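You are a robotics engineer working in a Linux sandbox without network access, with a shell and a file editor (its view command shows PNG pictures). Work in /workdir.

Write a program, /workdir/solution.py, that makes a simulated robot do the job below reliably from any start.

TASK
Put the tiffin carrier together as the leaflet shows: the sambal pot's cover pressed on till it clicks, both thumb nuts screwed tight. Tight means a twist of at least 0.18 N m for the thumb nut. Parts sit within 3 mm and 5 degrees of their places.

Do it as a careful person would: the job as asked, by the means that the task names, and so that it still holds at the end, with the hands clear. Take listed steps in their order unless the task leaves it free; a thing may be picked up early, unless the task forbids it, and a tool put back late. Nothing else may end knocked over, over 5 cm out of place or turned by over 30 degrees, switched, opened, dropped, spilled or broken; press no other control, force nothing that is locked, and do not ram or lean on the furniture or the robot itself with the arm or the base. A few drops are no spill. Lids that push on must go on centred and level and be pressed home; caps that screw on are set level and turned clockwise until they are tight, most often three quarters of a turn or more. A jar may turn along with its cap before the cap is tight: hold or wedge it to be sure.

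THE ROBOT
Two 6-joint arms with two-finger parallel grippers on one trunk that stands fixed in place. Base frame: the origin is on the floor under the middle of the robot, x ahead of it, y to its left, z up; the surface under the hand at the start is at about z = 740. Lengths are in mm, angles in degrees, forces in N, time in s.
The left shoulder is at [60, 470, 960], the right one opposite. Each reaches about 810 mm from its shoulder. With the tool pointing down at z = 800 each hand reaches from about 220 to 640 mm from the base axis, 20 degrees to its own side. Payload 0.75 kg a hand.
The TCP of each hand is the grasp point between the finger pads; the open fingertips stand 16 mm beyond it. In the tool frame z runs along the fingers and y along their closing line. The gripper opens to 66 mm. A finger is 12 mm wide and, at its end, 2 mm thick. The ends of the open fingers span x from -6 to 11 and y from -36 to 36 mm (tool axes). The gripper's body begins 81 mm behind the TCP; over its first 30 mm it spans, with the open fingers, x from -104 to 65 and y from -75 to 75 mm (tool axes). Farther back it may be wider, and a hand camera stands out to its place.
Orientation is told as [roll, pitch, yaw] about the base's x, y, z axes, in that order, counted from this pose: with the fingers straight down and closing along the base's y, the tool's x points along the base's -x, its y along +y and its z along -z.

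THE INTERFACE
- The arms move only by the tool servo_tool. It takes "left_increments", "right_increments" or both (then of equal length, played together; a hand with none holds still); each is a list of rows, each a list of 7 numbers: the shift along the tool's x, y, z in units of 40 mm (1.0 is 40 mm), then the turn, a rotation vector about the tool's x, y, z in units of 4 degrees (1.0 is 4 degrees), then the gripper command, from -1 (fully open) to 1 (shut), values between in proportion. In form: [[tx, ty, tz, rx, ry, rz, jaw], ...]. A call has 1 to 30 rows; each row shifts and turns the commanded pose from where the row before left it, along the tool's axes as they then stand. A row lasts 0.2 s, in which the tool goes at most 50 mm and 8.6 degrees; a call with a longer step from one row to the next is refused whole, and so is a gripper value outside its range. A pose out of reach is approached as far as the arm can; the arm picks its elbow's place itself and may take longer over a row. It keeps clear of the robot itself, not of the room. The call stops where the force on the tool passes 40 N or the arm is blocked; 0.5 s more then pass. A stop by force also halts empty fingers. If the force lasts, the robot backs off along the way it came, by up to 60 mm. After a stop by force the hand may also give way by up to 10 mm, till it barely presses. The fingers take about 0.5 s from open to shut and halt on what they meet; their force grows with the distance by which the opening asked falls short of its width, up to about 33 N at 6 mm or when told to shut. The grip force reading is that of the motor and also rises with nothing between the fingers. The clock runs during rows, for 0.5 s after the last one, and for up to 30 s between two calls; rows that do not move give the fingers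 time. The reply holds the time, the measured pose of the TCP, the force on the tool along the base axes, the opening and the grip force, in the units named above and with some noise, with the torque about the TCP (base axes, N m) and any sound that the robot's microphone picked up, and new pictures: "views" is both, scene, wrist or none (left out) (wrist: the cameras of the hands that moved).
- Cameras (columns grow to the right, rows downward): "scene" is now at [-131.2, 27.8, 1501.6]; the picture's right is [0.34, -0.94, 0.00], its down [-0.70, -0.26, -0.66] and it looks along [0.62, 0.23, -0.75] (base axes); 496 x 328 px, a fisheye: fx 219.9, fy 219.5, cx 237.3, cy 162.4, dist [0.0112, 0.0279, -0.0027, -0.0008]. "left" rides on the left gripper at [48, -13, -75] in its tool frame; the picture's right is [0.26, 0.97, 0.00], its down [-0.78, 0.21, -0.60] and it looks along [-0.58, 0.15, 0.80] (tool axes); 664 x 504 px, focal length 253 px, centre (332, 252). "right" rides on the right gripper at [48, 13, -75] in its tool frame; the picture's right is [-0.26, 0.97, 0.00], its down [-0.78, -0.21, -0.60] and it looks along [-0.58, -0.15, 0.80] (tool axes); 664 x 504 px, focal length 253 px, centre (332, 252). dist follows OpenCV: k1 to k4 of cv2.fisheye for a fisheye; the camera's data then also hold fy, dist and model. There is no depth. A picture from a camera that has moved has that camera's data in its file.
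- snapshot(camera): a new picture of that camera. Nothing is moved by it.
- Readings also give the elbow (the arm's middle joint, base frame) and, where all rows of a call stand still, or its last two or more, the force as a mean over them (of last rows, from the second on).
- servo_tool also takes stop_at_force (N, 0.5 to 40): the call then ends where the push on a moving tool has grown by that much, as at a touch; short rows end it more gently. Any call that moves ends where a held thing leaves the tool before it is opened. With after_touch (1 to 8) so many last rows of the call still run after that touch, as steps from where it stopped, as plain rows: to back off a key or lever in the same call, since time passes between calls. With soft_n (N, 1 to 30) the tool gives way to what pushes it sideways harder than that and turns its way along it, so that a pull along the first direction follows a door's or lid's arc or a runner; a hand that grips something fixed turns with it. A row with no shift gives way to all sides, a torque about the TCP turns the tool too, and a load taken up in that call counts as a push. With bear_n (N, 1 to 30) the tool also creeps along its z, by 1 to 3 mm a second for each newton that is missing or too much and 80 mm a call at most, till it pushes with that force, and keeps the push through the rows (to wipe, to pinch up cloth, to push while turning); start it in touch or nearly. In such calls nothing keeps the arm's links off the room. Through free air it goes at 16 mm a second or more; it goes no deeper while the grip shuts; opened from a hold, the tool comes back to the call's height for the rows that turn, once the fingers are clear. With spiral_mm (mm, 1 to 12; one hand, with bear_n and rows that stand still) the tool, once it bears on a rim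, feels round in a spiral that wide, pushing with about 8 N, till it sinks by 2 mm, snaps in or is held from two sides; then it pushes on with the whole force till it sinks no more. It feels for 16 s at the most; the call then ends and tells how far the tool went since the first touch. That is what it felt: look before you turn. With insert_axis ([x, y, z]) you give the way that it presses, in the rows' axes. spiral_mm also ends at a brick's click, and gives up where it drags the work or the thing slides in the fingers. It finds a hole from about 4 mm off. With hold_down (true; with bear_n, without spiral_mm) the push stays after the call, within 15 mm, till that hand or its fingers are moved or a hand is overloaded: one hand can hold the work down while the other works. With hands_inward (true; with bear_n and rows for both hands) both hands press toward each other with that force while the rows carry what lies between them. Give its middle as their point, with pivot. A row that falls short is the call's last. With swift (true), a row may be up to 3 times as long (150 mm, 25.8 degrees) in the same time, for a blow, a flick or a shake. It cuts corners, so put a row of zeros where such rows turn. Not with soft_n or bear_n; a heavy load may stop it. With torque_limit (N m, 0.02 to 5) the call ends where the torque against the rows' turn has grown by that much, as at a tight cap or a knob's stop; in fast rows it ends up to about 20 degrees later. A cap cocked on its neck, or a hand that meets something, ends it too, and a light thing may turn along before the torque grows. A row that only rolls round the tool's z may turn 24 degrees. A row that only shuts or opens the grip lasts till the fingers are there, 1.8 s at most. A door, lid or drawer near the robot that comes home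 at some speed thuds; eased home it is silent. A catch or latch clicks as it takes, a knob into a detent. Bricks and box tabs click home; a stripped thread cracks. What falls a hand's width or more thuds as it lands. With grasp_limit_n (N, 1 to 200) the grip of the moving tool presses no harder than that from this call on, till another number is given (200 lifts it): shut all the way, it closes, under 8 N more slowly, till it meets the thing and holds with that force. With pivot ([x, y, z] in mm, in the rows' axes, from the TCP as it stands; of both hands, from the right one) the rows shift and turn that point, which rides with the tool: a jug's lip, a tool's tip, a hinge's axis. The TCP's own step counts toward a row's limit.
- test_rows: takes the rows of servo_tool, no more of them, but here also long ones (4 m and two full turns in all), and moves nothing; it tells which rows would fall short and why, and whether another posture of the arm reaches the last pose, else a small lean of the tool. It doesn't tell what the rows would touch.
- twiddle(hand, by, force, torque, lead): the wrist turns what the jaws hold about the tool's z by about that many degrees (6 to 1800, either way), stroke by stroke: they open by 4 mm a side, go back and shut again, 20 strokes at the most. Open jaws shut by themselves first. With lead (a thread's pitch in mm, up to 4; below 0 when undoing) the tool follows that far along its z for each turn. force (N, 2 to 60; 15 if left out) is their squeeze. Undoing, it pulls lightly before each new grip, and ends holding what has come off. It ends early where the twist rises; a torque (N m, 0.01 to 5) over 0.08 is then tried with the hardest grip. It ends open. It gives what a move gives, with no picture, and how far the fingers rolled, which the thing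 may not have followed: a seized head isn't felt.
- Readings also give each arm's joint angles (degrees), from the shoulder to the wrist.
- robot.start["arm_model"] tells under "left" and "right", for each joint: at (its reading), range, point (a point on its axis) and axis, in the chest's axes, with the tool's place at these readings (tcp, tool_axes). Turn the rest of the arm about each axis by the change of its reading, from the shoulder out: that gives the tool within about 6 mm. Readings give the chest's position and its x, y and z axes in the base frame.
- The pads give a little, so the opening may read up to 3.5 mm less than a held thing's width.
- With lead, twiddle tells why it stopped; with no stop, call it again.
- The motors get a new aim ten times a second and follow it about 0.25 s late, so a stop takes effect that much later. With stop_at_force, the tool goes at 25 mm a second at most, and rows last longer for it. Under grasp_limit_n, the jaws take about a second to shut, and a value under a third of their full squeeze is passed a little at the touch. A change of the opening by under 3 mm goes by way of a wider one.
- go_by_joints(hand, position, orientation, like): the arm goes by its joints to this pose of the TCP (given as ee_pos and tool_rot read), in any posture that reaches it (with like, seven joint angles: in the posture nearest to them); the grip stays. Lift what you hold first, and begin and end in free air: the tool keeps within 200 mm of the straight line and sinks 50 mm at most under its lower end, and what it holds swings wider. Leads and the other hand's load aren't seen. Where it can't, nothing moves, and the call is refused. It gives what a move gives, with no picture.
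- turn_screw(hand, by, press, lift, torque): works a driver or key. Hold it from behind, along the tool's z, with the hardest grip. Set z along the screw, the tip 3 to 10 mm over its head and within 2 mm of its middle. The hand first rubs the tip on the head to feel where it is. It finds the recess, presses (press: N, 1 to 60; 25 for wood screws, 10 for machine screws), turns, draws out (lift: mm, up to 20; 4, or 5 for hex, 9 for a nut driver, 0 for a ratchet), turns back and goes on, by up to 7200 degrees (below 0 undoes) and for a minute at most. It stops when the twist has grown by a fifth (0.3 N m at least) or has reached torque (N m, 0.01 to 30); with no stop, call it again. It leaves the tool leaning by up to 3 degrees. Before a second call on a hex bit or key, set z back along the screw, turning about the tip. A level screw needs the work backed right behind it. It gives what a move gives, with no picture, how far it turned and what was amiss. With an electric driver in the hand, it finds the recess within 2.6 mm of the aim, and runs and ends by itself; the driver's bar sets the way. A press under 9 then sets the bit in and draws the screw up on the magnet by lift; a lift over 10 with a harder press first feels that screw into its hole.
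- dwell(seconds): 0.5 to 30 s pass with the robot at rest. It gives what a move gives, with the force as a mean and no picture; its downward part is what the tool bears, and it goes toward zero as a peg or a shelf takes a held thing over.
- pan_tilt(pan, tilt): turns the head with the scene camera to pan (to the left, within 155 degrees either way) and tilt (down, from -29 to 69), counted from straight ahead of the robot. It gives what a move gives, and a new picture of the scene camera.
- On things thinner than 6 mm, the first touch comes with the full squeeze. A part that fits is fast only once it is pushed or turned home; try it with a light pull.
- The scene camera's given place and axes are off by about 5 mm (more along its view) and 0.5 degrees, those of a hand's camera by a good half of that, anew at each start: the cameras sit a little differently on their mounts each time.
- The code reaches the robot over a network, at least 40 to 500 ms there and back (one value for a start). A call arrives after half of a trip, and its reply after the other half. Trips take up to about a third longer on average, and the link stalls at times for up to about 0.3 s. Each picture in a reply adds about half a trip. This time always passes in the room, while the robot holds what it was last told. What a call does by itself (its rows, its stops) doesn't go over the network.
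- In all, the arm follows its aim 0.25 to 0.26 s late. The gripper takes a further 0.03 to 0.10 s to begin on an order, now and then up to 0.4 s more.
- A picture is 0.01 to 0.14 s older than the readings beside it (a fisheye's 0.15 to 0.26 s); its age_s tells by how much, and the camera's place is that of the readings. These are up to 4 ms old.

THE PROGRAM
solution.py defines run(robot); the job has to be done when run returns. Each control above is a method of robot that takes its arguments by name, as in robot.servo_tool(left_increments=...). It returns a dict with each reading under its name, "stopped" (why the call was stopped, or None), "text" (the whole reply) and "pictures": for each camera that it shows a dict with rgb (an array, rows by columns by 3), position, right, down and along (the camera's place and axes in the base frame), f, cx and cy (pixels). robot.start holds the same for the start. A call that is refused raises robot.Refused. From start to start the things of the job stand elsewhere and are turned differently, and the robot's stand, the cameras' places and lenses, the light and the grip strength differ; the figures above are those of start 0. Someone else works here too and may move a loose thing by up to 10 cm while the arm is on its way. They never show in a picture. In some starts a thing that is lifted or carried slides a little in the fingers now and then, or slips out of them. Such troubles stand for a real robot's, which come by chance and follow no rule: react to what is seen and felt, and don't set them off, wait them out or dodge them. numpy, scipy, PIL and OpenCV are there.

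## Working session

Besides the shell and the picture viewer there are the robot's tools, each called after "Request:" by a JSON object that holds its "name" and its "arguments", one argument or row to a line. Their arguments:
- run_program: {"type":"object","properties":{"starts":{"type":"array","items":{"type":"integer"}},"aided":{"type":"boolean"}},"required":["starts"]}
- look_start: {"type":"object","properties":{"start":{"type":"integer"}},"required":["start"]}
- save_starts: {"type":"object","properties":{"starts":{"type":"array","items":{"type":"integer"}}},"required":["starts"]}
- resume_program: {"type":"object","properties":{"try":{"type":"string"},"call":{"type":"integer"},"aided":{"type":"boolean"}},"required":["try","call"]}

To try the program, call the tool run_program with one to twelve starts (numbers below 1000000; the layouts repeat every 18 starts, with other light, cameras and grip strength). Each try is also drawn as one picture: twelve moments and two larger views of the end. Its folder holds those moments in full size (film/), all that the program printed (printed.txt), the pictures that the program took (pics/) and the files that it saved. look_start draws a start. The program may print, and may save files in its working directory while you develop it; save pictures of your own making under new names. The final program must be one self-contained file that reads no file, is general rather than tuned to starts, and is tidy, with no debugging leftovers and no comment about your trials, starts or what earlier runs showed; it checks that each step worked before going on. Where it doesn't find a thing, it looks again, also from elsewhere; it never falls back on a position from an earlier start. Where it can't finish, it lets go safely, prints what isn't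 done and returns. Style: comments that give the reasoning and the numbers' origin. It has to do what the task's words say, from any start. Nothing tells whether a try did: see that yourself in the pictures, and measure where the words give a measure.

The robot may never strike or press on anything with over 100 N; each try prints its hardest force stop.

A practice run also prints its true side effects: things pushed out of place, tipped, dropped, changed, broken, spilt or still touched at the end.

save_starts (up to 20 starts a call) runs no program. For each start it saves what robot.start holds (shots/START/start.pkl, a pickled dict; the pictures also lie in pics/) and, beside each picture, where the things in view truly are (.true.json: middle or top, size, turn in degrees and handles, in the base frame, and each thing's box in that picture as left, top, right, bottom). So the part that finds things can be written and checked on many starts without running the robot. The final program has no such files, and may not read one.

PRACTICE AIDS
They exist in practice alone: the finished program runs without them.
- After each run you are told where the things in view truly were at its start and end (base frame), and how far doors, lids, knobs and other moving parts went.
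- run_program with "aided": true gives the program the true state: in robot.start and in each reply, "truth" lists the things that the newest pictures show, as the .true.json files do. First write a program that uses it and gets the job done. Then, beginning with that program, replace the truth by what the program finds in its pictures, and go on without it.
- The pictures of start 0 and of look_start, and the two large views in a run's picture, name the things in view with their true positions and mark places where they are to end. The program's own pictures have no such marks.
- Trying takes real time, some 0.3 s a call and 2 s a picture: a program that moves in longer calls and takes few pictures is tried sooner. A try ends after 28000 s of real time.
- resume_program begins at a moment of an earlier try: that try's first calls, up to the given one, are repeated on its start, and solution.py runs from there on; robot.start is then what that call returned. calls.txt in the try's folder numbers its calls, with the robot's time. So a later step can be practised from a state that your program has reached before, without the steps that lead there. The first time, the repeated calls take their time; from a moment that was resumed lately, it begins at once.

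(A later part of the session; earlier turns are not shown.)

```bash
cd /workdir; cat src/70_handling.py
```

```text
# ----------------------------------------------------------------------------
# Taking hold of things and setting them down
# ----------------------------------------------------------------------------

PAD = np.array([4.0, 0, 9])   # the middle of the fingertips' pads, in tool axes
HOVER = 70   # mm above a grasp: the thing is in the camera's view, the fingers are clear of it
FOOT = np.array([(1, 0, 0), (-1, 0, 0), (0, 0.5, 0)])   # times a thing's radius: points that tell how it stands


class Grasp:
    """A way to hold a thing: the pads close on `point` (its axes) along the thing's y
    turned by `angle`.  The hand may roll about the thing's x and lean about the closing
    line; its fingertips stay above `lowest`.  `cost` tells how much less safe a hold it is."""

    def __init__(self, point, width, opening, angle=0, lean=0, roll=0, lowest=0, cost=0, pad=PAD):
        self.width, self.opening, self.cost = width, opening, cost + abs(lean) / 12 + abs(roll) / 10
        self.point, self.letting = np.array(point, float), width + 8   # it is let go by 4 mm a side
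        T = shift(*point) @ about(2, angle) @ about(0, roll) @ about(1, lean) @ DOWN @ shift(*-np.array(pad))
        tips = apply(T, [(-2, 0, 16), (10, 0, 16)])[:, 2].min()
        self.tool = shift(z=max(lowest - tips, 0)) @ T


LEANS = (0, 15, -15, 30, -30, 42, -42)
# A tier is pinched at its wall, half way between the eyes, so that the hand passes between the rods.
TIER_GRASPS = [Grasp(apply(about(2, off), (0, 53.4, 36)), 2.2, 26, off + flip, lean, cost=abs(off) / 20)
               for off in (0, 12, -12, 22, -22, 32, -32) for flip in (0, 180) for lean in LEANS[:5]]
GRASPS = {
    SLOTTED_TIER: TIER_GRASPS, PLAIN_TIER: TIER_GRASPS, SEATED_TIER: TIER_GRASPS,
    FRAME: [Grasp((ROD_X, 0, 110), 6, 36, angle, lean, cost=2 * abs(np.cos(np.radians(angle))))
            for angle in range(0, 360, 30) for lean in (*LEANS, 55, -55)],
    DIVIDER: [Grasp((x, 0, 26), 3, 22, 0, lean, cost=abs(x) / 25) for x in (0, 16, -16, 24, -24, 32, -32) for lean in LEANS],
    POT: [Grasp((0, 0, 24), 44, opening, 0, lean) for lean in LEANS for opening in (64, 53)],
    COVER: [Grasp((0, 0, 5), 50, opening, 0, lean, lowest=2.5) for lean in LEANS for opening in (OPEN, 59)],
    # A nut is held on the wrist's axis, so that it can be turned.
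    NUT: [Grasp((0, 0, 11), 25, opening, 0, lean, lowest=6, pad=(0, 0, 9)) for lean in LEANS for opening in (46, 35)],
    LID: [Grasp((0, 0, 18), 20, 42, angle, lean, lowest=12) for angle in range(0, 180, 20) for lean in LEANS],
    HANDLE: [Grasp((0, 0, 40), 17.6, 40, 0, lean, roll) for lean in LEANS for roll in (0, 20, -20)],
}


def twins(kind, T):
    """The poses in which a thing looks just as it does at T."""
    return [T @ about(2, angle) for angle in range(0, 360, 15 if kind.is_round else 180)]


def best_hold(arm, kind, T, grasp, lift, clearance):
    """Of a thing's twin poses, the one at which this grasp has most room, down at the
    thing and `lift` mm above it; and a mark for that room, below 0 if there is too little."""
    best, most = None, -1
    for twin in twins(kind, T):
        tool = twin @ grasp.tool
        ends = [arm.reach(tool, 2), arm.reach(shift(z=lift) @ tool, 2)]
        if ends[0] is None or ends[1] is None:
            continue
        spare = np.min([np.minimum(q - JOINT_RANGE[:, 0], JOINT_RANGE[:, 1] - q) for q in ends])
        gap = min(clearance.of_hand(shift(z=up) @ tool) for up in (0, 25, 60) if up <= lift)
        mark = min(gap, 9) + min(spare, 20) / 4 + min(np.cos(np.radians(ends[0][5])), 0)
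        if gap > 2.5 and mark > most:
            best, most = twin, mark
    return best, most


def choose_grasp(room, thing, start, goal, lift, arms, grasps=None):
    """The arm and the grasp that do best both where the thing is and at its goal."""
    best, most, shapes = None, -np.inf, room.shapes(thing)
    for arm in arms:
        at_start = functools.cache(lambda opening: Clearance(arm, opening, [*shapes, (thing.kind, start)]))
        at_goal = functools.cache(lambda opening: Clearance(arm, opening, shapes))
        for grasp in grasps or GRASPS[thing.kind]:
            first = best_hold(arm, thing.kind, start, grasp, HOVER, at_start(grasp.opening))[1]
            if first >= 0 and first - grasp.cost > most:
                second = best_hold(arm, thing.kind, goal, grasp, lift, at_goal(grasp.letting))[1]
                mark = (min(first, second) + (first + second) / 2) / 2 - grasp.cost
                if second >= 0 and mark > most:
                    best, most = (arm, grasp), mark
    return best


def hold_at(room, arm, thing, T, grasp, lift):
    """The twin of T at which the grasp fits best."""
    shapes = room.shapes(thing) + [(thing.kind, T)] * (not thing.holder)
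    twin, _ = best_hold(arm, thing.kind, T, grasp, lift, Clearance(arm, grasp.letting if thing.holder else grasp.opening, shapes))
    if twin is None:
        raise Trouble(f"the {arm.side} hand has no room at the {thing.name}")
    return twin


def pick(room, arm, thing, grasp):
    """Looks at the thing from above, takes it, lifts it off and sees that it has come along."""
    arm.set_opening(OPEN)
    room.renew(thing, hold_at(room, arm, thing, thing.pose, grasp, HOVER), spread((2, 2, 0.5), (0.5, 0.5, 1.5)))
    room.travel(arm, arm.reach(shift(z=HOVER) @ thing.pose @ grasp.tool))
    room.measure(thing, [], FOOT * thing.kind.radius, 3, [arm.other])
    tool = thing.pose @ grasp.tool
    room.make_way(arm, HOVER, 0)
    arm.set_opening(grasp.opening)
    # The fingertips stop just over the thing to take aim, and to see that it is still there.
    above = shift(z=min(thing.kind.height - grasp.point[2], 25) + 16) @ tool
    arm.steer(above, PAD)
    arm.settle(above, PAD, within=1.2, height=4)
    if not room.look(arm, [thing]):
        room.measure(thing, [], FOOT * thing.kind.radius, 3, [arm.other])
        room.make_way(arm, HOVER, HOVER)
    tool = thing.pose @ grasp.tool
    arm.steer(tool, PAD, touching=True)
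    arm.settle(tool, PAD, within=1.2, height=1.5, touching=True)
    miss = arm.miss(tool, PAD)
    log('pick', thing.name, arm.side, 'miss', miss * [1, 1, 1, 57, 57, 57], np.round(arm.q))
    if np.linalg.norm(miss[:3]) > 4:
        raise Trouble(f"the {arm.side} hand did not get down round the {thing.name}")
    arm.set_opening(0)
    log('   width', arm.width, arm.reply[arm.side + '_finger_force'])
    if not grasp.width - 4.5 < arm.width < grasp.width + 3:
        raise Trouble(f"the fingers closed to {arm.width:.0f} mm on the {thing.name}")
    # Closing centres the thing between the fingers.
    grip = inverse(arm.tcp) @ thing.pose
    arm.held, arm.grip, thing.holder = thing, shift(y=-apply(grip, grasp.point)[1]) @ grip, arm
    arm.steer(shift(z=20) @ arm.tcp, pace=8, touching=True)
    arm.steer(shift(z=HOVER) @ tool, touching=True)
    study(room, arm, [], FOOT * thing.kind.radius, 6, views=1)


def study(room, arm, bases, points, within, slid=2.5, views=2):
    """Measures how these points of the held thing lie to the last of `bases`.  Since it was
    last seen it may have `slid` along the pads by so many mm, and turned by as many degrees;
    a round thing has no weight to one side that would turn it much."""
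    carry = adjoint(inverse(arm.grip) @ shift(*PAD))
    slide = spread((slid, slid / 2, slid), slid / 3 if arm.held.kind.is_round else slid)
    room.renew(arm.held, arm.held.pose, carry * slide ** 2 @ carry.T + np.diag(CALIBRATED ** 2))
    room.measure(arm.held, bases, points, within, [arm.other], views)


def enter(arm, goal, point, depth):
    """Takes the held thing from just above `goal`, where it first meets its partner, to so
    many mm below.  `point` (the thing's axes) is what has to be in the right place.

    The stroke is made by the shoulder alone, which moves the hand almost straight
    down and scatters least; the start is set off by the stroke's slant."""
    point, tool = apply(arm.grip, point), goal @ inverse(arm.grip)
    end = joints_for(arm.shoulder, tool)
    if end is None:
        raise Trouble(f"a place is out of the {arm.side} arm's reach")
    arm.settle(arm.tcp_at(end - arm.drop_of(6, point)), point, within=0.6, height=3)
    miss = arm.miss(tool, point)
    log('   settled', arm.miss(arm.tcp_at(end - arm.drop_of(6, point)), point) * [1, 1, 1, 57, 57, 57])
    arm.follow([arm.q + arm.drop_of(depth - miss[2], point)], pace=2, touching=True)
    log('   entered', arm.miss(tool, point) * [1, 1, 1, 57, 57, 57])


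def lower(arm, goal, push=3):
    """Lets the held thing down toward its goal and a little beyond.  The arm yields about
    a mm for each newton, so it is sent no more than 15 mm ahead of where it has got to.
    Returns how high above its goal the thing has come to rest."""
    point, tool = arm.grip[:3, 3], goal @ inverse(arm.grip)
    height, stalls = -arm.miss(tool, point)[2], 0
    while height > 0.7 and stalls < 2:
        arm.steer(shift(z=max(height - 15, -push)) @ tool, point, pace=6, touching=True)
        before, height = height, -arm.miss(tool, point)[2]
        stalls = stalls + 1 if before - height < 1.5 else 0
        log('   lower', arm.miss(tool, point) * [1, 1, 1, 57, 57, 57], arm.reply[arm.side + '_wrist_force'], arm.width)
    return height


def release(room, arm, opening, lift):
    """Lets go without a jerk and draws the hand straight up."""
    thing = arm.held
    arm.follow([arm.q], touching=True)
    T = thing.pose
    arm.set_opening(opening)
    arm.held = thing.holder = None
    room.renew(thing, T, spread(1.5, 1.5))
    arm.steer(shift(z=lift) @ arm.tcp, touching=True)


def carry(room, arm, T):
    """Brings the held thing to this pose."""
    q = arm.reach(T @ inverse(arm.grip))
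    if q is None:
        raise Trouble(f"the {arm.side} arm cannot bring the {arm.held.name} to its place")
    room.travel(arm, q)


def set_down(room, arm, grasp, place):
    """Stands the held thing on the table or a tray."""
    thing = arm.held
    place = hold_at(room, arm, thing, place, grasp, HOVER)
    carry(room, arm, shift(z=30) @ place)
    study(room, arm, [], FOOT * thing.kind.radius, 3, views=1)
    room.make_way(arm, 30, HOVER)
    height = lower(arm, place)
    release(room, arm, grasp.letting, HOVER)
    if height > 4:
        raise Trouble(f"the {thing.name} came to rest {height:.0f} mm above its place")
    room.renew(thing, place, standing(3, 3))
    room.measure(thing, [], FOOT * thing.kind.radius, 2.5, room.arms)


def free_places(room, thing):
    """Level places for a thing, clear of the others and of the carrier's site, the best first."""
    others = cKDTree(np.vstack([apply(T, kind.points) for kind, T in room.shapes(thing)])[:, :2])
    site, places = cKDTree(apply(room.site, FRAME.points)[:, :2]), []
    plan = thing.kind.points[np.unique(np.round(thing.kind.points[:, :2] / 7), axis=0, return_index=True)[1]]
    for x, y in itertools.product(range(280, 620, 15), range(-495, 496, 15)):
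        if others.query((x, y))[0] > 15:
            far = min(np.linalg.norm((x, y) - arm.shoulder[:2]) for arm in room.arms)
            for angle in (0,) if thing.kind.is_round else (0, 45, 90, 135):
                T = shift(x, y, room.floor_at((x, y))) @ about(2, angle)
                points = apply(T, plan)[:, :2]
                gap, off = (min(tree.query(points, distance_upper_bound=most)[0].min(), most) for tree, most in ((others, 50), (site, 100)))
                if gap > 10 and off > 40 and room.bears(points):
                    places.append((np.linalg.norm(T[:3, 3] - thing.pose[:3, 3]) / 8 + max(far - 480, 0) / 2 - gap - off / 2, T))
    # Places close to one that has been tried would fail for the same reason.
    tried = []
    for _, T in sorted(places, key=lambda place: place[0]):
        if all(np.abs(apply(T, FOOT * 60) - apply(before, FOOT * 60)).max() > 35 for before in tried):
            tried.append(T)
            yield T


def set_aside(room, thing, suits=lambda T: True):
    """Moves a thing to a free place near by that `suits` what comes next."""
    for T in itertools.islice(free_places(room, thing), 40):
        way = choose_grasp(room, thing, thing.pose, T, HOVER, room.arms)
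        if way and suits(T):
            log('aside', thing.name, T[:3, 3], way[0].side)
            pick(room, way[0], thing, way[1])
            set_down(room, *way, T)
            return
    raise Trouble(f"there is no place to move the {thing.name} to")


def fetch(room, thing, goal, lift, arms, grasps=None):
    """Picks a thing up with a grasp that also serves at its goal.  Where there is none,
    it is first put down elsewhere.  Returns the arm, the grasp and the goal's twin for it."""
    def way_from(T):
        return choose_grasp(room, thing, T, goal, lift, arms, grasps)
    if not way_from(thing.pose):
        set_aside(room, thing, way_from)
    way = way_from(thing.pose)
    if not way:
        raise Trouble(f"no hand can take the {thing.name} to its place")
    arm, grasp = way
    log('fetch', thing.name, arm.side, grasp.point, grasp.cost)
    pick(room, arm, thing, grasp)
    return arm, grasp, hold_at(room, arm, thing, goal, grasp, lift)
```

```bash
cd /workdir; cat src/80_job.py; cat dev/aid.py dev/probe6.py dev/probe7.py dev/build.py
```

```text
# ----------------------------------------------------------------------------
# The leaflet's steps
# ----------------------------------------------------------------------------

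NUT_SEAT = 158.5


def upright_spare(arm, T):
    """Degrees of the elbow's range that are left with the hand upright over a nut at T."""
    q = arm.reach(shift(z=30) @ shift(*T[:3, 3]) @ GRASPS[NUT][0].tool)
    return -99 if q is None else q[2] - JOINT_RANGE[2, 0]


def pairing(room, T, nuts, rods):
    """Which nut goes on which rod (its x) of a frame at T, so that the arm which gets at the
    nut best has most to spare at the rod.  Returns that spare and the pairs."""
    def spare(nut, x):
        far = [np.linalg.norm(nut.pose[:2, 3] - arm.shoulder[:2]) for arm in room.arms]
        return max(upright_spare(arm, T @ shift(x, 0, ROD_TOP)) for arm, mm in zip(room.arms, far) if mm <= max(min(far), 580))
    orders = [list(zip(order, rods)) for order in itertools.permutations(nuts)]
    return max(((min(spare(*pair) for pair in pairs), pairs) for pairs in orders), key=lambda found: found[0])


def choose_site(room, frame):
    """Where to build.  The nuts are turned with the hand upright, and so an arm reaches only
    about 570 mm; that holds for both arms only at the front, between the trays.  With the
    rods one behind the other, each hand's camera has both in view while the other hand works."""
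    fixed = cKDTree(np.vstack([apply(thing.pose, thing.kind.points) for thing in room.known() if thing.kind not in GRASPS]))
    loose = [(thing, cKDTree(apply(thing.pose, thing.kind.points)[:, :2])) for thing in room.known(frame) if thing.kind in GRASPS]
    best, least = None, np.inf
    for x, y, angle in itertools.product(range(330, 390, 10), range(-90, 100, 10), (15, -15, 25, -25, 35, -35, 45, -45)):
        T = shift(x, y, TABLE) @ about(2, angle)
        points = apply(T, FRAME.points[::3])
        spare, _ = pairing(room, T, [thing for thing in room.known() if thing.kind is NUT], (ROD_X, -ROD_X))
        gap = fixed.query(points)[0].min()
        if spare > 6 and gap > 12 and room.floor_at((x, y)) == TABLE and room.bears(points):
            in_way = [thing for thing, tree in loose if tree.query(points[:, :2])[0].min() < 35]
            cost = 3 * len(in_way) + abs(y) / 10 + abs(angle) / 15 - min(spare, 20) / 3 - min(gap, 40) / 8
            if cost < least:
                best, least = (T, in_way), cost
    if best is None:
        raise Trouble("there is no room to build the carrier within reach")
    return best


def place_frame(room, frame):
    room.site, in_way = choose_site(room, frame)
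    log('site', room.site[:3, 3], heading(room.site), [t.name for t in in_way])
    for thing in in_way:
        set_aside(room, thing)
    arm, grasp, goal = fetch(room, frame, room.site, HOVER, room.arms)
    set_down(room, arm, grasp, goal)
    room.frame = frame


def landmarks(room, base):
    """The carrier's uppermost big part, which shows well, and then `base`, which it helps to find."""
    big = [thing for thing in room.fitted if thing.kind.radius > 70 and thing.kind is not HANDLE]
    return list(dict.fromkeys([*big[-1:], base]))


class Joint:
    """How a thing goes into the carrier.  `seat` is its place in the axes of `base`.  On the way
    down, its `points` first meet the base `meets` mm above the seat, where they have `play` mm
    of room all round.  From `shown` mm above the seat both sides of the joint can be seen."""

    def __init__(self, thing, base, seat, points, meets, shown, play):
        self.thing, self.base, self.seat, self.points = thing, base, seat, np.array(points, float)
        self.meets, self.shown, self.play = meets, shown, play

    def goal(self, up=0):
        return shift(z=up) @ level(self.base.pose @ self.seat)

    def offsets(self):
        """Where each point is, from its place at the seat."""
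        return apply(inverse(self.goal()) @ self.thing.pose, self.points) - self.points


def on_rods(thing, frame, seat, eye_height):
    meets = ROD_TOP - eye_height - seat
    return Joint(thing, frame, shift(z=seat), [(ROD_X, 0, eye_height), (-ROD_X, 0, eye_height)], meets, meets + 20, 1.0)


def mate(room, arm, joint):
    """Starts the held thing into its joint.  The arm scatters by about as much as there is play,
    so a try may end on the edge: then the thing is lifted, measured anew and tried again."""
    bases, depth = landmarks(room, joint.base), min(joint.meets, 7)
    carry(room, arm, joint.goal(joint.shown + 15))
    for attempt in range(12):
        arm.steer(joint.goal(joint.shown) @ inverse(arm.grip), touching=attempt > 0)
        room.stir()
        study(room, arm, bases, joint.points, 0.25 + joint.play / 8, 1 if attempt else 2.5)
        room.make_way(arm, joint.shown - joint.meets + depth, 0)
        enter(arm, joint.goal(joint.meets), joint.points.mean(0), depth)
        log('   ARM', joint.offsets().ravel() - [0, 0, joint.meets] * len(joint.points))
        if joint.offsets()[:, 2].max() < joint.meets - 2:
            # The arm has sunk, but the thing may have stayed behind and slid in the fingers.
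            room.stir()
            study(room, arm, bases[:1], joint.points, 0.8, 1, 1)
            off = joint.offsets()
            log('   SEEN', off.ravel() - [0, 0, joint.meets] * len(joint.points))
            if off[:, 2].max() < joint.meets - 2.5 and np.hypot(*off[:, :2].T).max() < 3.5:
                return
        room.make_way(arm, 0, joint.shown - joint.meets + depth)
        arm.steer(shift(z=12) @ arm.tcp, touching=True)
    raise Trouble(f"the {joint.thing.name} does not go into its place")


def check_seat(room, joint):
    thing = joint.thing
    room.stir(1.5, 1)
    thing.stay = Stay(inverse(room.frame.pose) @ joint.goal(), spread((0.6 if thing.kind is DIVIDER else 2, 2, 2), 1.5), room.frame.stay)
    points = joint.points + (0, 0, 37 * (thing.kind is DIVIDER))
    room.measure(thing, landmarks(room, joint.base)[:2 if joint.base is room.frame else 1], points, 1.0, room.arms, 2)
    log('SEAT', thing.name, to_twist(inverse(joint.goal()) @ thing.pose) * [1, 1, 1, 57, 57, 57], truth(room, thing))
    thing.seat = inverse(room.frame.pose) @ thing.pose
    if thing not in room.fitted:
        room.fitted.append(thing)


def fit(room, joint):
    arm, grasp, goal = fetch(room, joint.thing, joint.goal(), joint.shown + 20, room.arms)
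    joint.seat = joint.seat @ about(2, heading(inverse(joint.goal()) @ goal))
    mate(room, arm, joint)
    room.make_way(arm, joint.meets, joint.shown - joint.meets + 35)
    lower(arm, joint.goal())
    log('   in hand at', joint.offsets().ravel())
    release(room, arm, grasp.letting, joint.shown + 25)
    check_seat(room, joint)


TIP = np.array([4.0, 0, 16])   # the end of the fingers, in tool axes
STAND_OFF = shift(z=-45)       # from here a hand goes in along its fingers


def reach_in(room, arm, tools, opening, clearance):
    """Brings the hand before one of these poses, where it has much room, and returns that pose."""
    choices = []
    for T in tools:
        ends = [arm.reach(T @ STAND_OFF, 4), arm.reach(T, 4)]
        if ends[0] is not None and ends[1] is not None:
            near, far = clearance.of_hand(T), min(*map(clearance.between_arms, ends), clearance.of_hand(T @ STAND_OFF))
            if near > 3 and far > 3:
                choices.append((2 * min(near, 8) + min(far, 25) - np.abs(ends[0] - arm.q).sum() / 100, T, ends[0]))
    arm.set_opening(opening)
    for mark, T, q in sorted(choices, key=lambda choice: -choice[0])[:15]:
        way = route(arm, q, room.clearance(arm))
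        if way:
            log('reach_in', arm.side, 'mark %.1f tilt %.0f' % (mark, tilt(T)), T[:3, 3], np.round(q), len(choices))
            arm.go(way)
            return T
    raise Trouble(f"the {arm.side} hand has no room at the carrier")


def press_cover(room, cover):
    arm = min(room.arms, key=lambda arm: np.linalg.norm(arm.miss(cover.pose)[:3]))
    room.park(arm.other)
    tools = [level(cover.pose) @ shift(z=COVER.height) @ about(2, angle) @ DOWN @ shift(*-TIP) for angle in range(0, 360, 15)]
    T = reach_in(room, arm, tools, 20, Clearance(arm, 20, room.shapes(cover, *[t for t in room.things if t.kind is POT]), arm.other))
    arm.settle(shift(z=7) @ T, TIP, within=1.2, height=3)
    arm.follow([arm.q + arm.drop_of(2 - arm.miss(T, TIP)[2], TIP)], pace=3, touching=True)
    for push in (8, 14, 20, 26, 32):
        arm.push(push, TIP)
        log('press', push, arm.miss(T, TIP), arm.reply[arm.side + '_wrist_force'], arm.heard)
    arm.push(0, TIP)
    arm.steer(T @ STAND_OFF, touching=True)


SWING = 40               # degrees to each side of the line across the handle, which the fingers then clear
GENTLE, LOOSE = 23, 35   # openings that turn a free nut of 25 mm, and that pass round it
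ON_AXIS = np.array([0, 0, 16.0])


def round_nut(arm, frame, nut, tips, pinch=ON_AXIS):
    """The pose of a hand upright over a nut at this place, closing across the handle, with
    the point `pinch` of the tool on the nut's axis, so many mm above the table."""
    tools = [shift(*nut[:2], TABLE + tips) @ about(2, heading(frame.pose) + angle) @ DOWN @ shift(*-pinch) for angle in (0, 180)]
    return min(tools, key=lambda T: abs(joints_for(arm.shoulder, T)[5]))


def centre_on(room, arm, nut, tips, pinch, roll=0):
    """Brings the open fingers, which are round the nut, to its middle.  The hand's own camera has it in full view."""
    room.stir(2, 1)
    if not room.look(arm, [nut]):
        raise Trouble(f"the {nut.name} is not between the fingers")
    tool = round_nut(arm, room.frame, nut.pose[:3, 3], tips, pinch) @ shift(*pinch) @ about(2, roll) @ shift(*-pinch)
    arm.settle(tool, pinch, within=0.9, height=1.8, touching=True)
    log('   centred', arm.miss(tool, pinch) * [1, 1, 1, 57, 57, 57], truth(room, nut))


def steady(room, arm, nut):
    """Holds the carrier by this nut, so that it cannot turn along with the other one.  The hand
    leans away from its fellow, and pinches too lightly to undo a tight nut.  Returns its pose."""
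    outward = level(room.frame.pose) @ about(2, 90 - 90 * np.sign(nut.seat[0, 3])) @ shift(ROD_X, 0, NUT_SEAT + 10)
    tools = [outward @ about(2, side) @ about(1, lean) @ about(2, flip) @ DOWN @ shift(*-PAD)
             for side, lean, flip in itertools.product(range(-45, 46, 15), range(20, 61, 5), (0, 180))]
    T = reach_in(room, arm, tools, 40, Clearance(arm, 40, room.shapes(), arm.other, np.linspace(-SWING, SWING, 5)))
    arm.settle(T @ shift(z=-25), PAD, within=1.5, height=3)
    arm.steer(T, PAD, touching=True)
    arm.settle(T, PAD, within=1.2, height=2, touching=True)
    arm.set_opening(GENTLE + 0.5)
    log('   steady', arm.width, arm.reply[arm.side + '_finger_force'], arm.miss(T, PAD) * [1, 1, 1, 57, 57, 57])
    return T


def start_nut(room, nut, lid, x, strokes):
    frame = room.frame
    joint = Joint(nut, frame, shift(x, 0, ROD_TOP - 4.4), [(0, 0, 0)], 4.4, 24, 0.4)
    arms = [arm for arm in room.arms if upright_spare(arm, joint.goal()) > 2]
    arm, grasp, _ = fetch(room, nut, joint.goal(), 30, arms, GRASPS[NUT][:2])
    joint.seat = joint.seat @ about(2, heading(inverse(joint.goal()) @ round_nut(arm, frame, joint.goal()[:3, 3], ROD_TOP) @ DOWN))
    mate(room, arm, joint)
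    lower(arm, joint.goal())
    log('   NUT at', joint.offsets().ravel(), np.round(arm.q), truth(room, nut))
    release(room, arm, LOOSE, 0)
    nut.seat = joint.seat
    room.fitted.append(nut)
    room.park(arm.other)
    centre_on(room, arm, nut, ROD_TOP - 3.4, ON_AXIS)
    middle = arm.reading[5]
    for stroke in range(strokes):
        arm.wind((LOOSE, middle - SWING), (GENTLE, middle + SWING))
        log('   stroke', stroke, 'twist %.3f' % arm.twist, arm.width, arm.reply[arm.side + '_finger_force'])
    arm.wind((LOOSE, middle))
    arm.steer(arm.tcp @ STAND_OFF, touching=True)
    joint.seat = shift(x, 0, NUT_SEAT + 1.5)
    check_seat(room, joint)


def at_nut(room, nut, other):
    """Puts one hand round the nut and the other on the other one."""
    arm = max(room.arms, key=lambda arm: arm.sign * (nut.pose[1, 3] - other.pose[1, 3]))
    tool = round_nut(arm, room.frame, nut.pose[:3, 3], NUT_SEAT + 4)
    arm.set_opening(40)
    room.travel(arm, arm.reach(tool @ STAND_OFF))
    arm.settle(tool @ shift(z=-20), ON_AXIS, within=1.2, height=3)
    arm.steer(tool, ON_AXIS, touching=True)
    return arm, steady(room, arm.other, other)


def leave_nut(room, arm, hold):
    arm.other.set_opening(40)
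    arm.other.steer(hold @ STAND_OFF, touching=True)
    room.park(arm.other)
    arm.steer(arm.tcp @ STAND_OFF, touching=True)
    room.stir(4, 3)
# ---- development only: truth-based start ----
import pickle,time,os
np.set_printoptions(precision=2, suppress=True, linewidth=170)
LOG=open('log.txt','w'); TEXT=open('text.txt','w')
def log(*a): print(*a,file=LOG,flush=True)
KINDS={'tiffin frame':FRAME,'green tiffin tier':SLOTTED_TIER,'yellow tiffin tier':PLAIN_TIER,'pink tiffin tier':SEATED_TIER,'tier divider':DIVIDER,'sambal pot':POT,'sambal pot cover':COVER,'tiffin lid':LID,'tiffin handle':HANDLE,'thumb nut':NUT,'black tier tray':TRAY,'black lid tray':TRAY,'tiffin leaflet':LEAFLET}
def truepose(t):
    n=t['name']; y=t['yaw']+(90 if n in('tier divider','black tier tray','black lid tray','tiffin leaflet') else 0)
    T=shift(*t['centre'][:2],t['centre'][2]-t['size'][2]/2 if t['tilt'] else t['foot_top_z'][0])@about(2,y)
    return T@shift(-96.5) if n=='tiffin leaflet' else T
class Spy:
    def __init__(s,robot): s.robot=robot; s.start=robot.start; s.truth={}; s.note(robot.start); s.n=0
    def note(s,r):
        for t in r.get('truth') or []:
            if t['name']=='thumb nut':
                for k in [k for k,o in s.truth.items() if k[0]=='thumb nut' and np.linalg.norm(np.subtract(o['centre'],t['centre']))<22]: del s.truth[k]
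            s.truth[(t['name'],tuple(t['centre']) if t['name']=='thumb nut' else 0)]=t
        s.last=r
    def __getattr__(s,name):
        f=getattr(s.robot,name)
        if name=='Refused': return f
        def g(**k):
            r=f(**k); s.note(r); s.n+=1; print(s.n,name,r['text'].replace('\n',' | '),file=TEXT,flush=True)
            odd=[l for l in r['text'].split('\n') if l and not l.startswith(('left_','right_','chest','head','t:','left joints','right joints'))]
            if odd and name!='snapshot': log('TEXT',s.n,odd)
            return r

        return g
SURVEY_DEV=[(330,300,1010,0,0,0),(430,300,1010,0,5,0),(420,430,1000,-90,-5,0),(440,280,1000,-90,12,0),(400,150,1010,-50,12,0),(330,110,1010,0,0,-15),(480,130,1020,0,15,-15)]
def truth_start(robot):
    room=Room(Spy(robot))
    for a in room.arms: a.anchor()
    for a in room.arms: room.park(a)
    for a in room.arms:
        for x,y,z,yaw,tl,roll in SURVEY_DEV:
            q=a.reach(shift(x,y*a.sign,z)@about(2,yaw*a.sign)@about(1,-tl)@about(0,roll*a.sign)@DOWN)
            a.follow([q]); room.photograph(a)
        room.park(a)
    for t in room.robot.truth.values():
        th=Thing(t['name'],KINDS[t['name']]); th.stay=Stay(truepose(t),spread(.5,(1.5,1.5,.5) if t['tilt'] else (.3,.3,.5))); room.things.append(th)
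    P=room.pictures; room.pictures=[]
    for p in P:
        room.pictures.append(p)
        for th in room.things:
            if th.kind in (SLOTTED_TIER,PLAIN_TIER,SEATED_TIER,LID) and np.linalg.norm(th.pose[:3,3]-p.camera[:3,3])<480 and p.edges_of(th.kind,th.pose,[])[1]>.6: room.sight(p,th)
        p.shelve()
    for k in range(4): room.adjust()
    S=[s for p in room.pictures for s in p.sightings]
    log(len(S),'match %.2f misfit %.1f'%(np.median([s.match for s in S]),np.median([s.misfit for s in S])),*[np.r_[a.offset,to_twist(inverse(a.told_mount)@a.mount)[:3]] for a in room.arms])
    return room
def named(room,key): return [t for t in room.things if t.name.endswith(key)]
import sys,types
def _mod():
    m=types.ModuleType(__name__); m.__dict__.update(globals()); sys.modules[__name__]=m
def _kinds(): return {k:v for k,v in globals().items() if isinstance(v,Kind)}
def resume(run,name,robot):
    room=load(f'/workdir/runs/{run}/{name}.pkl',robot); n=[l for l in open(f'/workdir/runs/{run}/log.txt') if l.startswith('SAVED '+name)][-1]; room.robot.n=int(n.split()[3]); return room
def save(room,name):
    _mod(); K={id(v):k for k,v in _kinds().items()}; big={id(p.rgb) for p in room.pictures}
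    class P(pickle.Pickler):
        def persistent_id(s,o):
            if isinstance(o,Spy): return 'robot'
            if isinstance(o,Adjustment) or id(o) in big or (isinstance(o,dict) and 'rgb' in o and 'position' in o): return 'none'
            return K.get(id(o))
    P(open(name+'.pkl','wb')).dump((room,room.robot.truth)); log('SAVED',name,'call',room.robot.n)
def load(path,robot):
    K=_kinds(); spy=Spy(robot)
    class U(pickle.Unpickler):
        def persistent_load(s,k): return spy if k=='robot' else K.get(k)
        def find_class(s,m,n): return globals()[n] if m==__name__ or m=='<run_path>' else super().find_class(m,n)
    room,tr=U(open(path,'rb')).load(); spy.truth=tr; return room
KEPT=[]
def keep(room,picture,doubts,found):
    im=(255*(picture.rgb/255.)**.7).astype(np.uint8); im=cv2.resize(im,None,fx=1.5,fy=1.5,interpolation=cv2.INTER_CUBIC)
    for th in doubts:
        if not th.stay: continue
        e,_=picture.edges_of(th.kind,th.stay.pose,room.known(th))
        for x in (picture.project(apply(inverse(picture.camera)@th.stay.pose,e[:,:3]))+.5)*1.5-.5: cv2.circle(im,tuple(int(v) for v in np.round(x*16)),12,(0,255,255) if th in found else (255,0,255),-1,cv2.LINE_AA,4)
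    cv2.imwrite('look%03d.jpg'%room.pictures.index(picture),im[::-1,::-1,::-1],[1,88])
REC=open('sights.pkl','wb')
def record(room,p,thing,doubt):
    pickle.dump(dict(n=room.pictures.index(p),side=p.arm.side,reading=p.reading,slip=p.slip,widths=[a.width for a in room.arms],screen=p.screens[0][1],cal=[(a.offset,a.mount) for a in room.arms],name=thing.name,held=bool(thing.holder),T=thing.stay.pose,doubt=doubt,others=[(o.name,o.pose) for o in room.known(thing)]),REC); REC.flush()
def truth(room,thing):
    T=[t for t in room.robot.truth.values() if t['name']==thing.name]; c=apply(thing.pose,(0,0,thing.kind.height/2)); t=min(T,key=lambda t:np.linalg.norm(c-t['centre']))
    return 'true %s yaw %s tilt %s | est %s yaw %.1f tilt %.1f'%(t['centre'],t['yaw'],t['tilt'],c.round(1),heading(thing.pose),tilt(thing.pose))
_play=Arm.play; STIFF=open('stiff.txt','w')
def _p(self,*a,**k):
    _play(self,*a,**k); r=self.reply; T=self.tcp_at(self.reading); F=np.array(r[self.side+'_wrist_force']); M=np.array(r[self.side+'_ft_torque'])+np.cross(T[:3,3]/1000,F)
    J=np.degrees(jacobian(self.shoulder,self.reading)); print(self.sign,*np.round(np.r_[self.reading,self.command-self.reading,J[:3].T@F/1000+J[3:].T@M],3),file=STIFF,flush=True)
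Arm.play=_p
import traceback
def run(robot):
  try:
    room=resume('018_start2','both',robot); room.robot.note(robot.start)
    N=lambda k:named(room,k)[0]; frame=room.frame; L,R=room.arms; lid=N('lid')
    for a in room.arms: a.take_reading(robot.start)
    A,B=sorted(named(room,'nut'),key=lambda t:t.pose[0,3])
    def yaw(nut): return truth(room,nut).split('|')[0]
    def trial(arm,nut,px,tips,span,step,top):
        pinch=np.array([px,0,16.]); centre_on(room,arm,nut,tips,pinch,-span/2); y0=yaw(nut); a0=arm.command[5]; T0=arm.tcp; row=[]
        try:
            arm.wind((0,a0)); w=arm.width
            for ang in np.arange(step,span+.1,step):
                arm.wind((0,a0+ang)); row.append(arm.twist)
                if arm.twist>top: break
            m=apply(inverse(T0),apply(arm.tcp,pinch))-pinch; w=arm.width
            arm.wind((0,arm.reading[5]-.36),(LOOSE,arm.reading[5])); arm.wind((LOOSE,a0))
        except Trouble as e: log(e); arm.set_opening(LOOSE); m=w=0
        log('T',arm.side,'px',px,'tips',tips-NUT_SEAT,' '.join('%.2f'%r for r in row),'w',w,m,y0,arm.heard)
        return max(row+[0])
    for nut,other,plan in ((B,A,'snug'),(A,B,'all'),(B,A,'all')):
        arm,hold=at_nut(room,nut,other)
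        for k in range(14):
            if trial(arm,nut,0,NUT_SEAT+4,80,20,.19)>.19: break
        if plan=='all':
            for k in range(5):
                if trial(arm,nut,3,NUT_SEAT+2,24,4,.9)>.33: break
            for rep in range(2):
                for px,tips in ((0,5.5),(3,5.5),(5,5.5),(0,1),(3,1),(5,1)): trial(arm,nut,px,NUT_SEAT+tips,21,3,.9)
        leave_nut(room,arm,hold); room.measure(lid,[],FOOT*60,1.5,room.arms)
    for a in room.arms: room.park(a)
  except Exception: log(traceback.format_exc())
import traceback
def run(robot):
  try:
    room=truth_start(robot)
    N=lambda k:named(room,k)[0]; O=[(0,0,0)]
    frame=N('frame'); place_frame(room,frame)
    fit(room,on_rods(N('green tiffin tier'),frame,4,43.5))
    fit(room,Joint(N('divider'),N('green tiffin tier'),shift(z=4.3)@about(2,90),[(50,0,0),(-50,0,0)],31,55,.6))
    fit(room,on_rods(N('yellow tiffin tier'),frame,50,43.5))
    fit(room,on_rods(N('pink tiffin tier'),frame,96,43.5))
    fit(room,Joint(N('pot'),N('pink tiffin tier'),shift(z=5.5),O,6.6,40,.6))
    fit(room,Joint(N('cover'),N('pot'),shift(z=23.5),O,6.5,25,.3))
    press_cover(room,N('cover'))
    fit(room,on_rods(N('lid'),frame,141.5,7))
    fit(room,on_rods(N('handle'),frame,153.5,0))
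    for nut,x in pairing(room,frame.pose,named(room,'nut'),(69,-69))[1]: screw(room,nut,N('lid'),x)
  except Exception: log(traceback.format_exc())
import glob,sys
def source(upto='99'): return ''.join(open(f).read() for f in sorted(glob.glob('/workdir/src/*.py')) if f.split('/')[-1][:2]<=upto)
if __name__=='__main__':
    s=source()
    for f in sys.argv[1:]: s+='\n'+open(f).read()
    open('/workdir/solution.py','w').write(s)
```

```bash
cd /workdir; cat dev/dry.py dev/off.py dev/h.py; for f in /tmp/t3.py /tmp/t4.py /tmp/t5.py /tmp/t6.py; do echo "--- $f"; cat $f; done; ls runs
```

```text
"""dry.py probe layouts : kinematic dry run, perfect arm, synthetic sightings"""
import sys,os,pickle,time; sys.path.insert(0,'/workdir/dev')
os.environ['OPENBLAS_NUM_THREADS']='1'
import build
os.makedirs('/tmp/dry%d'%os.getpid(),exist_ok=True); os.chdir('/tmp/dry%d'%os.getpid())
exec(build.source()+open('/workdir/dev/aid.py').read()+open('/workdir/'+sys.argv[1]).read())
LAY=pickle.load(open('/tmp/layouts.pkl','rb'))
class Fake:
    class Refused(Exception): pass
    def __init__(s,start):
        s.start=start; s.r={k:v for k,v in start.items() if k!='pictures'}; s.r.update(stopped=None,text='',truth=[]); s.T={}; s.rows=0; s.calls=0
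        for side in('left','right'): s.T[side]=pose(Rotation.from_euler('xyz',start[side+'_tool_rot'],degrees=True).as_matrix(),start[side+'_ee_pos'])@DOWN
        s.mount={k:inverse(s.T[k])@camera_pose(start['pictures'][k]) for k in s.T}; s.read=dict(s.T)
    def reply(s,side):
        sh=np.array([60.,470*(1 if side=='left' else -1),960]); q=joints_for(sh,s.T[side])
        if q is not None: s.read[side]=joint_frames(sh,q-SAG)[-1]
        T=s.read[side]; s.r[side+'_ee_pos']=T[:3,3].tolist(); s.r[side+'_tool_rot']=Rotation.from_matrix((T@DOWN)[:3,:3]).as_euler('xyz',degrees=True).tolist(); s.calls+=1
        return dict(s.r)
    def servo_tool(s,**k):
        side='left' if 'left_increments' in k else 'right'
        for r in k[side+'_increments']:
            assert np.linalg.norm(r[:3])<=1.25 and (np.linalg.norm(r[3:6])<=2.15 or (np.abs(r[:5]).max()<1e-6 and abs(r[5])<=6)),r
            s.T[side]=s.T[side]@from_twist(np.array(r[:6])*spread(40,4)); s.rows+=1
        s.r[side+'_grip_width']=max((1-r[6])*33,WIDTH[0] if r[6]>.99 else 0)
        return s.reply(side)
    def go_by_joints(s,hand,position,orientation,like=None):
        s.T[hand]=pose(Rotation.from_euler('xyz',orientation,degrees=True).as_matrix(),position)@DOWN; return s.reply(hand)
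    def twiddle(s,hand,**k): return dict(s.reply(hand),stopped='twist')
    def snapshot(s,camera):
        C=s.read[camera]@s.mount[camera]; return dict(text='',pictures={camera:dict(rgb=np.zeros((4,4,3),np.uint8),position=C[:3,3],right=C[:3,0],down=C[:3,1],along=C[:3,2])})
DEAD_BAND*=0; WIDTH=[0]
_pick=pick
def pick(room,arm,thing,grasp): WIDTH[0]=grasp.width; return _pick(room,arm,thing,grasp)
def best_sighting(picture,kind,guess,doubt,others,rng):
    s=Sighting.__new__(Sighting); t=Thing('',kind); t.stay=Stay(guess,spread(1,1)); s.weights=picture.foresee(t,others); s.target=np.zeros(6); s.pose=guess; s.seen=inverse(picture.camera)@guess
    s.match=s.merit=s.share=float(s.weights.any()); s.misfit=s.stay=None; return s
keep=record=save=lambda *a:None
truth=lambda *a:''
def truth_start(robot):
    room=Room(Spy(robot))
    for a in room.arms: a.anchor()
    for t in LAY[st]:
        th=Thing(t['name'],KINDS[t['name']]); th.stay=Stay(truepose(t),spread(.5,.5)); room.things.append(th)
    for a in room.arms: room.park(a)
    return room
CALIBRATION_DOUBT=CALIBRATION_DOUBT/15
for st in map(int,sys.argv[2].split(',')):
    LOG=open(f'/tmp/dry_{st}.txt','w'); t=time.time(); R=Fake(pickle.load(open(f'/workdir/shots/{st}/start.pkl','rb'))); run(R); L=open(f'/tmp/dry_{st}.txt').read().split('\n')
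    print(st,'%.0fs'%(time.time()-t),R.calls,'calls',[l for l in L if l.startswith(('site','aside'))],[l.strip()[:110] for l in L if 'Error' in l or 'Trouble:' in l or ', in run' in l],flush=True)
"""offline loading of saved rooms"""
import sys,os; sys.path.insert(0,'/workdir/dev'); os.environ['OPENBLAS_NUM_THREADS']='1'
import build
os.makedirs('/tmp/off',exist_ok=True); os.chdir('/tmp/off')
exec(build.source()+open('/workdir/dev/aid.py').read())
log=print
class FR:
    start={}
def getroom(run,name):
    K=_kinds()
    class U(pickle.Unpickler):
        def persistent_load(s,k): return None if k=='robot' else K.get(k)
        def find_class(s,m,n): return globals()[n] if m in('__main__','<run_path>') else super().find_class(m,n)
    return U(open(f'/workdir/runs/{run}/{name}.pkl','rb')).load()[0]
"""dev harness"""
import sys,pickle,time,glob,os; sys.path.insert(0,'/workdir/dev')
import build; exec(build.source(os.environ.get('UPTO','99')))
log=print; keep=record=lambda *a:None
from mont import mont,plot
np.set_printoptions(precision=2, suppress=True, linewidth=170)
KINDS={'tiffin frame':FRAME,'green tiffin tier':SLOTTED_TIER,'yellow tiffin tier':PLAIN_TIER,'pink tiffin tier':SEATED_TIER,'tier divider':DIVIDER,'sambal pot':POT,'sambal pot cover':COVER,'tiffin lid':LID,'tiffin handle':HANDLE,'thumb nut':NUT,'black tier tray':TRAY,'black lid tray':TRAY,'tiffin leaflet':LEAFLET}
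def truepose(t):
    n=t['name']; y=t['yaw']+(90 if n in('tier divider','black tier tray','black lid tray','tiffin leaflet') else 0)
    T=shift(*t['centre'][:2],t['centre'][2]-t['size'][2]/2 if t['tilt'] else t['foot_top_z'][0])@about(2,y)
    return T@shift(-96.5) if n=='tiffin leaflet' else T
class FakeRobot:
    def __init__(s,start): s.start=start
def loadsurvey(run):
    L=pickle.load(open(f'/workdir/runs/{run}/log.pkl','rb')); R=FakeRobot(L['start']); arms=[Arm(R,s) for s in('left','right')]; pics=[]; truth={}
    for s in L['shots']:
        a=arms[s['side']=='right']; a.width=s['width']; pics.append(Picture(a,s['pic'],[]))
        for t in s['truth']: truth[(t['name'],tuple(np.round(np.array(t['centre'])/20)))]=t
    return arms,pics,list(truth.values())
def overlay(pic,items,others=(),size=400,pad=10,full=False,flip=True):
    U=[]
    for kind,T in items:
        e,_=pic.edges_of(kind,T,others); U.append(pic.project(apply(inverse(pic.camera)@T,e[:,:3])))
    u=np.vstack(U)
    if full or len(u)<3: lo,hi=np.array([0,0]),pic.arm.size
    else: lo=np.maximum(u.min(0).astype(int)-pad,0); hi=np.minimum(u.max(0).astype(int)+pad,pic.arm.size)
    S=size/(hi-lo).max(); im=cv2.resize((255*(pic.rgb[lo[1]:hi[1],lo[0]:hi[0]]/255.)**.7).astype(np.uint8),None,fx=S,fy=S,interpolation=cv2.INTER_CUBIC)
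    for x in (u-lo+.5)*S-.5: cv2.circle(im,tuple(int(v) for v in np.round(x*16)),14,(255,0,255),-1,cv2.LINE_AA,4)
    return im[::-1,::-1] if flip else im
def loadroom(run,name='room.pkl'):
    D=pickle.load(open(f'/workdir/runs/{run}/{name}','rb')); room=Room(FakeRobot(D['start']))
    for a,(o,m) in zip(room.arms,D['cal']): a.offset,a.mount=o,m
    for n,T in D['things']:
        th=Thing(n,KINDS[n]); th.stay=Stay(T,spread(1,1)); room.things.append(th)
    for p in D['pics']:
        a=room.arms[p['side']=='right']; o=a.other; a.width=p['width'] if p['tag']!='hand' else 66; o.width=p['width']; o.reading=p['screens'][0][1]
        P=Picture.__new__(Picture); View.__init__(P,a,p['reading'],room.arms); P.rgb=p['rgb']; P.sightings=[]; P.slip=p['slip']; P.tag=p['tag']; P.shelve(); room.pictures.append(P)
    return room
def named(room,key): return [t for t in room.things if t.name.endswith(key)]
def crop(pic,th,size=400,pad=8,dots=True):
    u=pic.project(apply(inverse(pic.camera)@th.pose,th.kind.points))
    lo=np.maximum(u.min(0).astype(int)-pad,0); hi=np.minimum(u.max(0).astype(int)+pad,pic.arm.size)
    S=size/(hi-lo).max(); im=cv2.resize((255*(pic.rgb[lo[1]:hi[1],lo[0]:hi[0]]/255.)**.6).astype(np.uint8),None,fx=S,fy=S,interpolation=cv2.INTER_CUBIC)
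    if dots:
        e,_=pic.edges_of(th.kind,th.pose,[]); u=pic.project(apply(inverse(pic.camera)@th.pose,e[:,:3]))
        for x in (u-lo+.5)*S-.5: cv2.circle(im,tuple(int(v) for v in np.round(x*16)),16,(0,255,255),-1,cv2.LINE_AA,4)
    return im[::-1,::-1]
def wire(im,pic,T,body,S=1,col=(0,255,255)):
    for c in body.corners:
        P=apply(inverse(pic.camera)@T,c)
        for i in range(8):
            for b in (1,2,4):
                if not i&b:
                    L=P[i]+(P[i|b]-P[i])*np.linspace(0,1,12)[:,None]; L=L[L[:,2]>5]
                    if len(L)>1: cv2.polylines(im,[np.round(((pic.project(L)+.5)*S-.5)*16).astype(np.int32)],False,col,1,cv2.LINE_AA,4)
--- /tmp/t3.py
exec(open('/workdir/dev/h.py').read())
import itertools
def setup(k):
    L=pickle.load(open(f'/workdir/runs/006_start{k}/log.pkl','rb')); room=Room(FakeRobot(L['start'])); tr={}
    for n,s in enumerate(L['shots']):
        a=room.arms[s['side']=='right']; a.width=s['width']
        for t in s['truth']: tr[(t['name'],tuple(np.round(np.array(t['centre'])/20)))]=t
        if n%9 in(2,4): continue
        room.pictures.append(Picture(a,s['pic'],[]))
    return room,list(tr.values())
if __name__=='__main__':
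  for k in (0,5):
    room,tr=setup(k)
    for p in room.pictures[::3]:
        t=time.time(); pl=Plan([p],4); out=[]
        for kind in (PLAIN_TIER,LID):
            for T in itertools.islice(pl.likely(kind,742,range(0,180,10)),4):
                d,n=min((np.linalg.norm(T[:2,3]-t['centre'][:2]),t['name']) for t in tr if 'tray' not in t['name'])
                s=best_sighting(p,kind,T,np.diag(spread((5,5,10),(3,3,7))**2),[],room.rng)
                out.append('%s %.0f m%.2f/%.2f/%.2f'%(n.replace('tiffin ','')[:5],d,pl.mark,s.merit,s.share))
            out.append('||')
        print(k,'%.1fs'%(time.time()-t),*out,sep=' ; ')
--- /tmp/t4.py
import os; os.environ['OPENBLAS_NUM_THREADS']='1'
__name__='x'; exec(open('/tmp/t3.py').read()); cv2.setNumThreads(1)
def log(*a):
    if a[0]=='seed': OUT.append(' '.join(map(str,a[1:])))
def near(T,kind):
    c=apply(T,(0,0,kind.height/2)); return min((np.linalg.norm(c[:2]-t['centre'][:2]),t['name']) for t in tr if KINDS[t['name']].outline is kind.outline)
def note(thing,out): print('   ',thing.name[-8:],' | '.join('%s%.0f %.2f %.2f'%('*' if near(T,thing.kind)[0]<9 else '',near(T,thing.kind)[0],m,v) for T,m,v in out))
for k in map(int,sys.argv[1].split(',')):
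    room,tr=setup(k); OUT=[]; t=time.time()
    room.things=[Thing(n,KINDS[n]) for n in ['green tiffin tier','yellow tiffin tier','pink tiffin tier','tiffin lid','tiffin frame','tiffin handle','tier divider','sambal pot','sambal pot cover','thumb nut','thumb nut']]
    calibrate(room,room.pictures); print(k,'%.0fs'%(time.time()-t),OUT,['%.1f'%near(th.pose,th.kind)[0] for th in room.known()])
    plan=Plan(room.pictures,2.5)
    for th in room.things:
        if not th.stay: search(room,plan,th)
    room.adjust(rounds=3); print('  %.0fs'%(time.time()-t),['%.1f'%near(th.pose,th.kind)[0] for th in room.known()],flush=True)
    pickle.dump(([(a.offset,a.mount) for a in room.arms],[p.slip for p in room.pictures],[(th.name,th.pose) for th in room.known()]),open(f'/tmp/found{k}.pkl','wb'))
--- /tmp/t5.py
__name__='x'; exec(open('/tmp/t3.py').read())
def load(k):
    room,tr=setup(k); cal,slips,things=pickle.load(open(f'/tmp/found{k}.pkl','rb'))
    for a,(o,m) in zip(room.arms,cal): a.offset,a.mount=o,m
    for p,s in zip(room.pictures,slips): p.slip=s
    for n,T in things:
        n=min((t for t in tr if KINDS[t['name']].outline is KINDS[n].outline),key=lambda t:np.linalg.norm(T[:2,3]-t['centre'][:2]))['name']
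        th=Thing(n,KINDS[n]); th.stay=Stay(T,spread(1,1)); room.things.append(th)
    return room,tr
def tint(pictures,kind,T,lo=.15,hi=.87):
    pts=kind.points[(kind.points[:,2]>lo*kind.height)&(kind.points[:,2]<hi*kind.height)]; C=[]
    for p in pictures:
        q=apply(T,pts[~kind.hides(pts,apply(inverse(T),p.camera[:3,3]),-.3)]); q=q[p.shows(q,[])]
        if len(q): C.append(sample(p.rgb,p.project(apply(inverse(p.camera),q))[None])[0])
    C=np.log(np.vstack(C)+4.); return np.median(C[:,:2]-C[:,1:],0)
if 'COL' in os.environ:
  for k in range(12):
    room,tr=load(k); out=[]
    for th in sorted(room.things,key=lambda t:t.name):
        if th.kind in (*TIERS,DIVIDER,COVER,POT,LID,NUT): out.append('%s %s'%(th.name.replace('sambal ','').replace('tiffin ','')[:5],tint(clearest(room,room.pictures,th.kind,th.pose,5),th.kind,th.pose,*((.2,.4) if th.kind is LID else ()))))
    print(k,*out)
--- /tmp/t6.py
import os; os.environ['OPENBLAS_NUM_THREADS']='1'
exec(open('/tmp/t5.py').read()); ims=[]
for k in map(int,sys.argv[1].split(',')):
    room,tr=load(k); plan=Plan(room.pictures,3); t=time.time(); print(k)
    im=np.zeros(PLAN.shape[:2]+(3,)); W=1e-6
    for p in room.pictures:
        P=np.dstack([PLAN,np.full(PLAN.shape[:2],740)]); l=apply(inverse(p.camera),P); w=cv2.resize(np.float32(p.shows(P[::4,::4].reshape(-1,3),[]).reshape(P[::4,::4].shape[:2])),P.shape[1::-1])*(300/np.linalg.norm(l,axis=2))**6
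        im+=sample(p.image,p.project(l))*w[...,None]; W=W+w
    im=np.clip(im/W[...,None],0,255).astype(np.uint8)
    for kind,ang,n in ((TRAY,np.arange(-24,24,1.5),3),(LEAFLET,np.arange(-15,15,1.),6),(FRONT_EDGE,np.arange(-15,15,.5),4)):
        out=[]
        for i,T in enumerate(itertools.islice(plan.likely(kind,740,ang),n)):
            e=[apply(inverse(truepose(t)),T[:3,3])[:2] for t in tr if KINDS[t['name']] is kind] or [T[:2,3]]
            V=clearest(room,room.pictures,kind,T,3)
            m=[best_sighting(p,kind,T,np.diag(spread((4,20 if kind is LEAFLET else 4,1),(.5,.5,1))**2),room.known(),room.rng).merit for p in V] if kind is LEAFLET else [0]
            out.append('%s %.2f %.2f'%(min(e,key=np.linalg.norm).round(),plan.mark,np.mean(m or [0])))
            if i<1+(kind is TRAY):
                for x in (apply(T,kind.edges(np.array([0,0,1e5]))[:,:3])[:,:2]-PLAN[0,0])/CELL: cv2.circle(im,(int(x[1]),int(x[0])),1,(0,255,255),-1)
        print('  ',' | '.join(out))
    ims.append(im[::-1,::-1])
mont(ims,3,out=sys.argv[2])
002_start5
003_start4
004_start4
005_start13
005_start2
006_start0
006_start1
006_start10
006_start11
006_start2
006_start3
006_start4
006_start5
006_start6
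006_start7
006_start8
006_start9
007_start12
007_start13
007_start14
007_start15
007_start16
007_start17
008_start4
008_start9
009_start1
009_start10
009_start4
010_start0
010_start1
010_start2
010_start4
011_start0
011_start1
011_start4
012_start0
012_start1
012_start2
012_start4
013_start2
014_start2
015_start2
016_start0
016_start1
016_start2
016_start3
016_start4
016_start6
016_start7
016_start8
017_start2
018_start2
019_start2
020_start2
```

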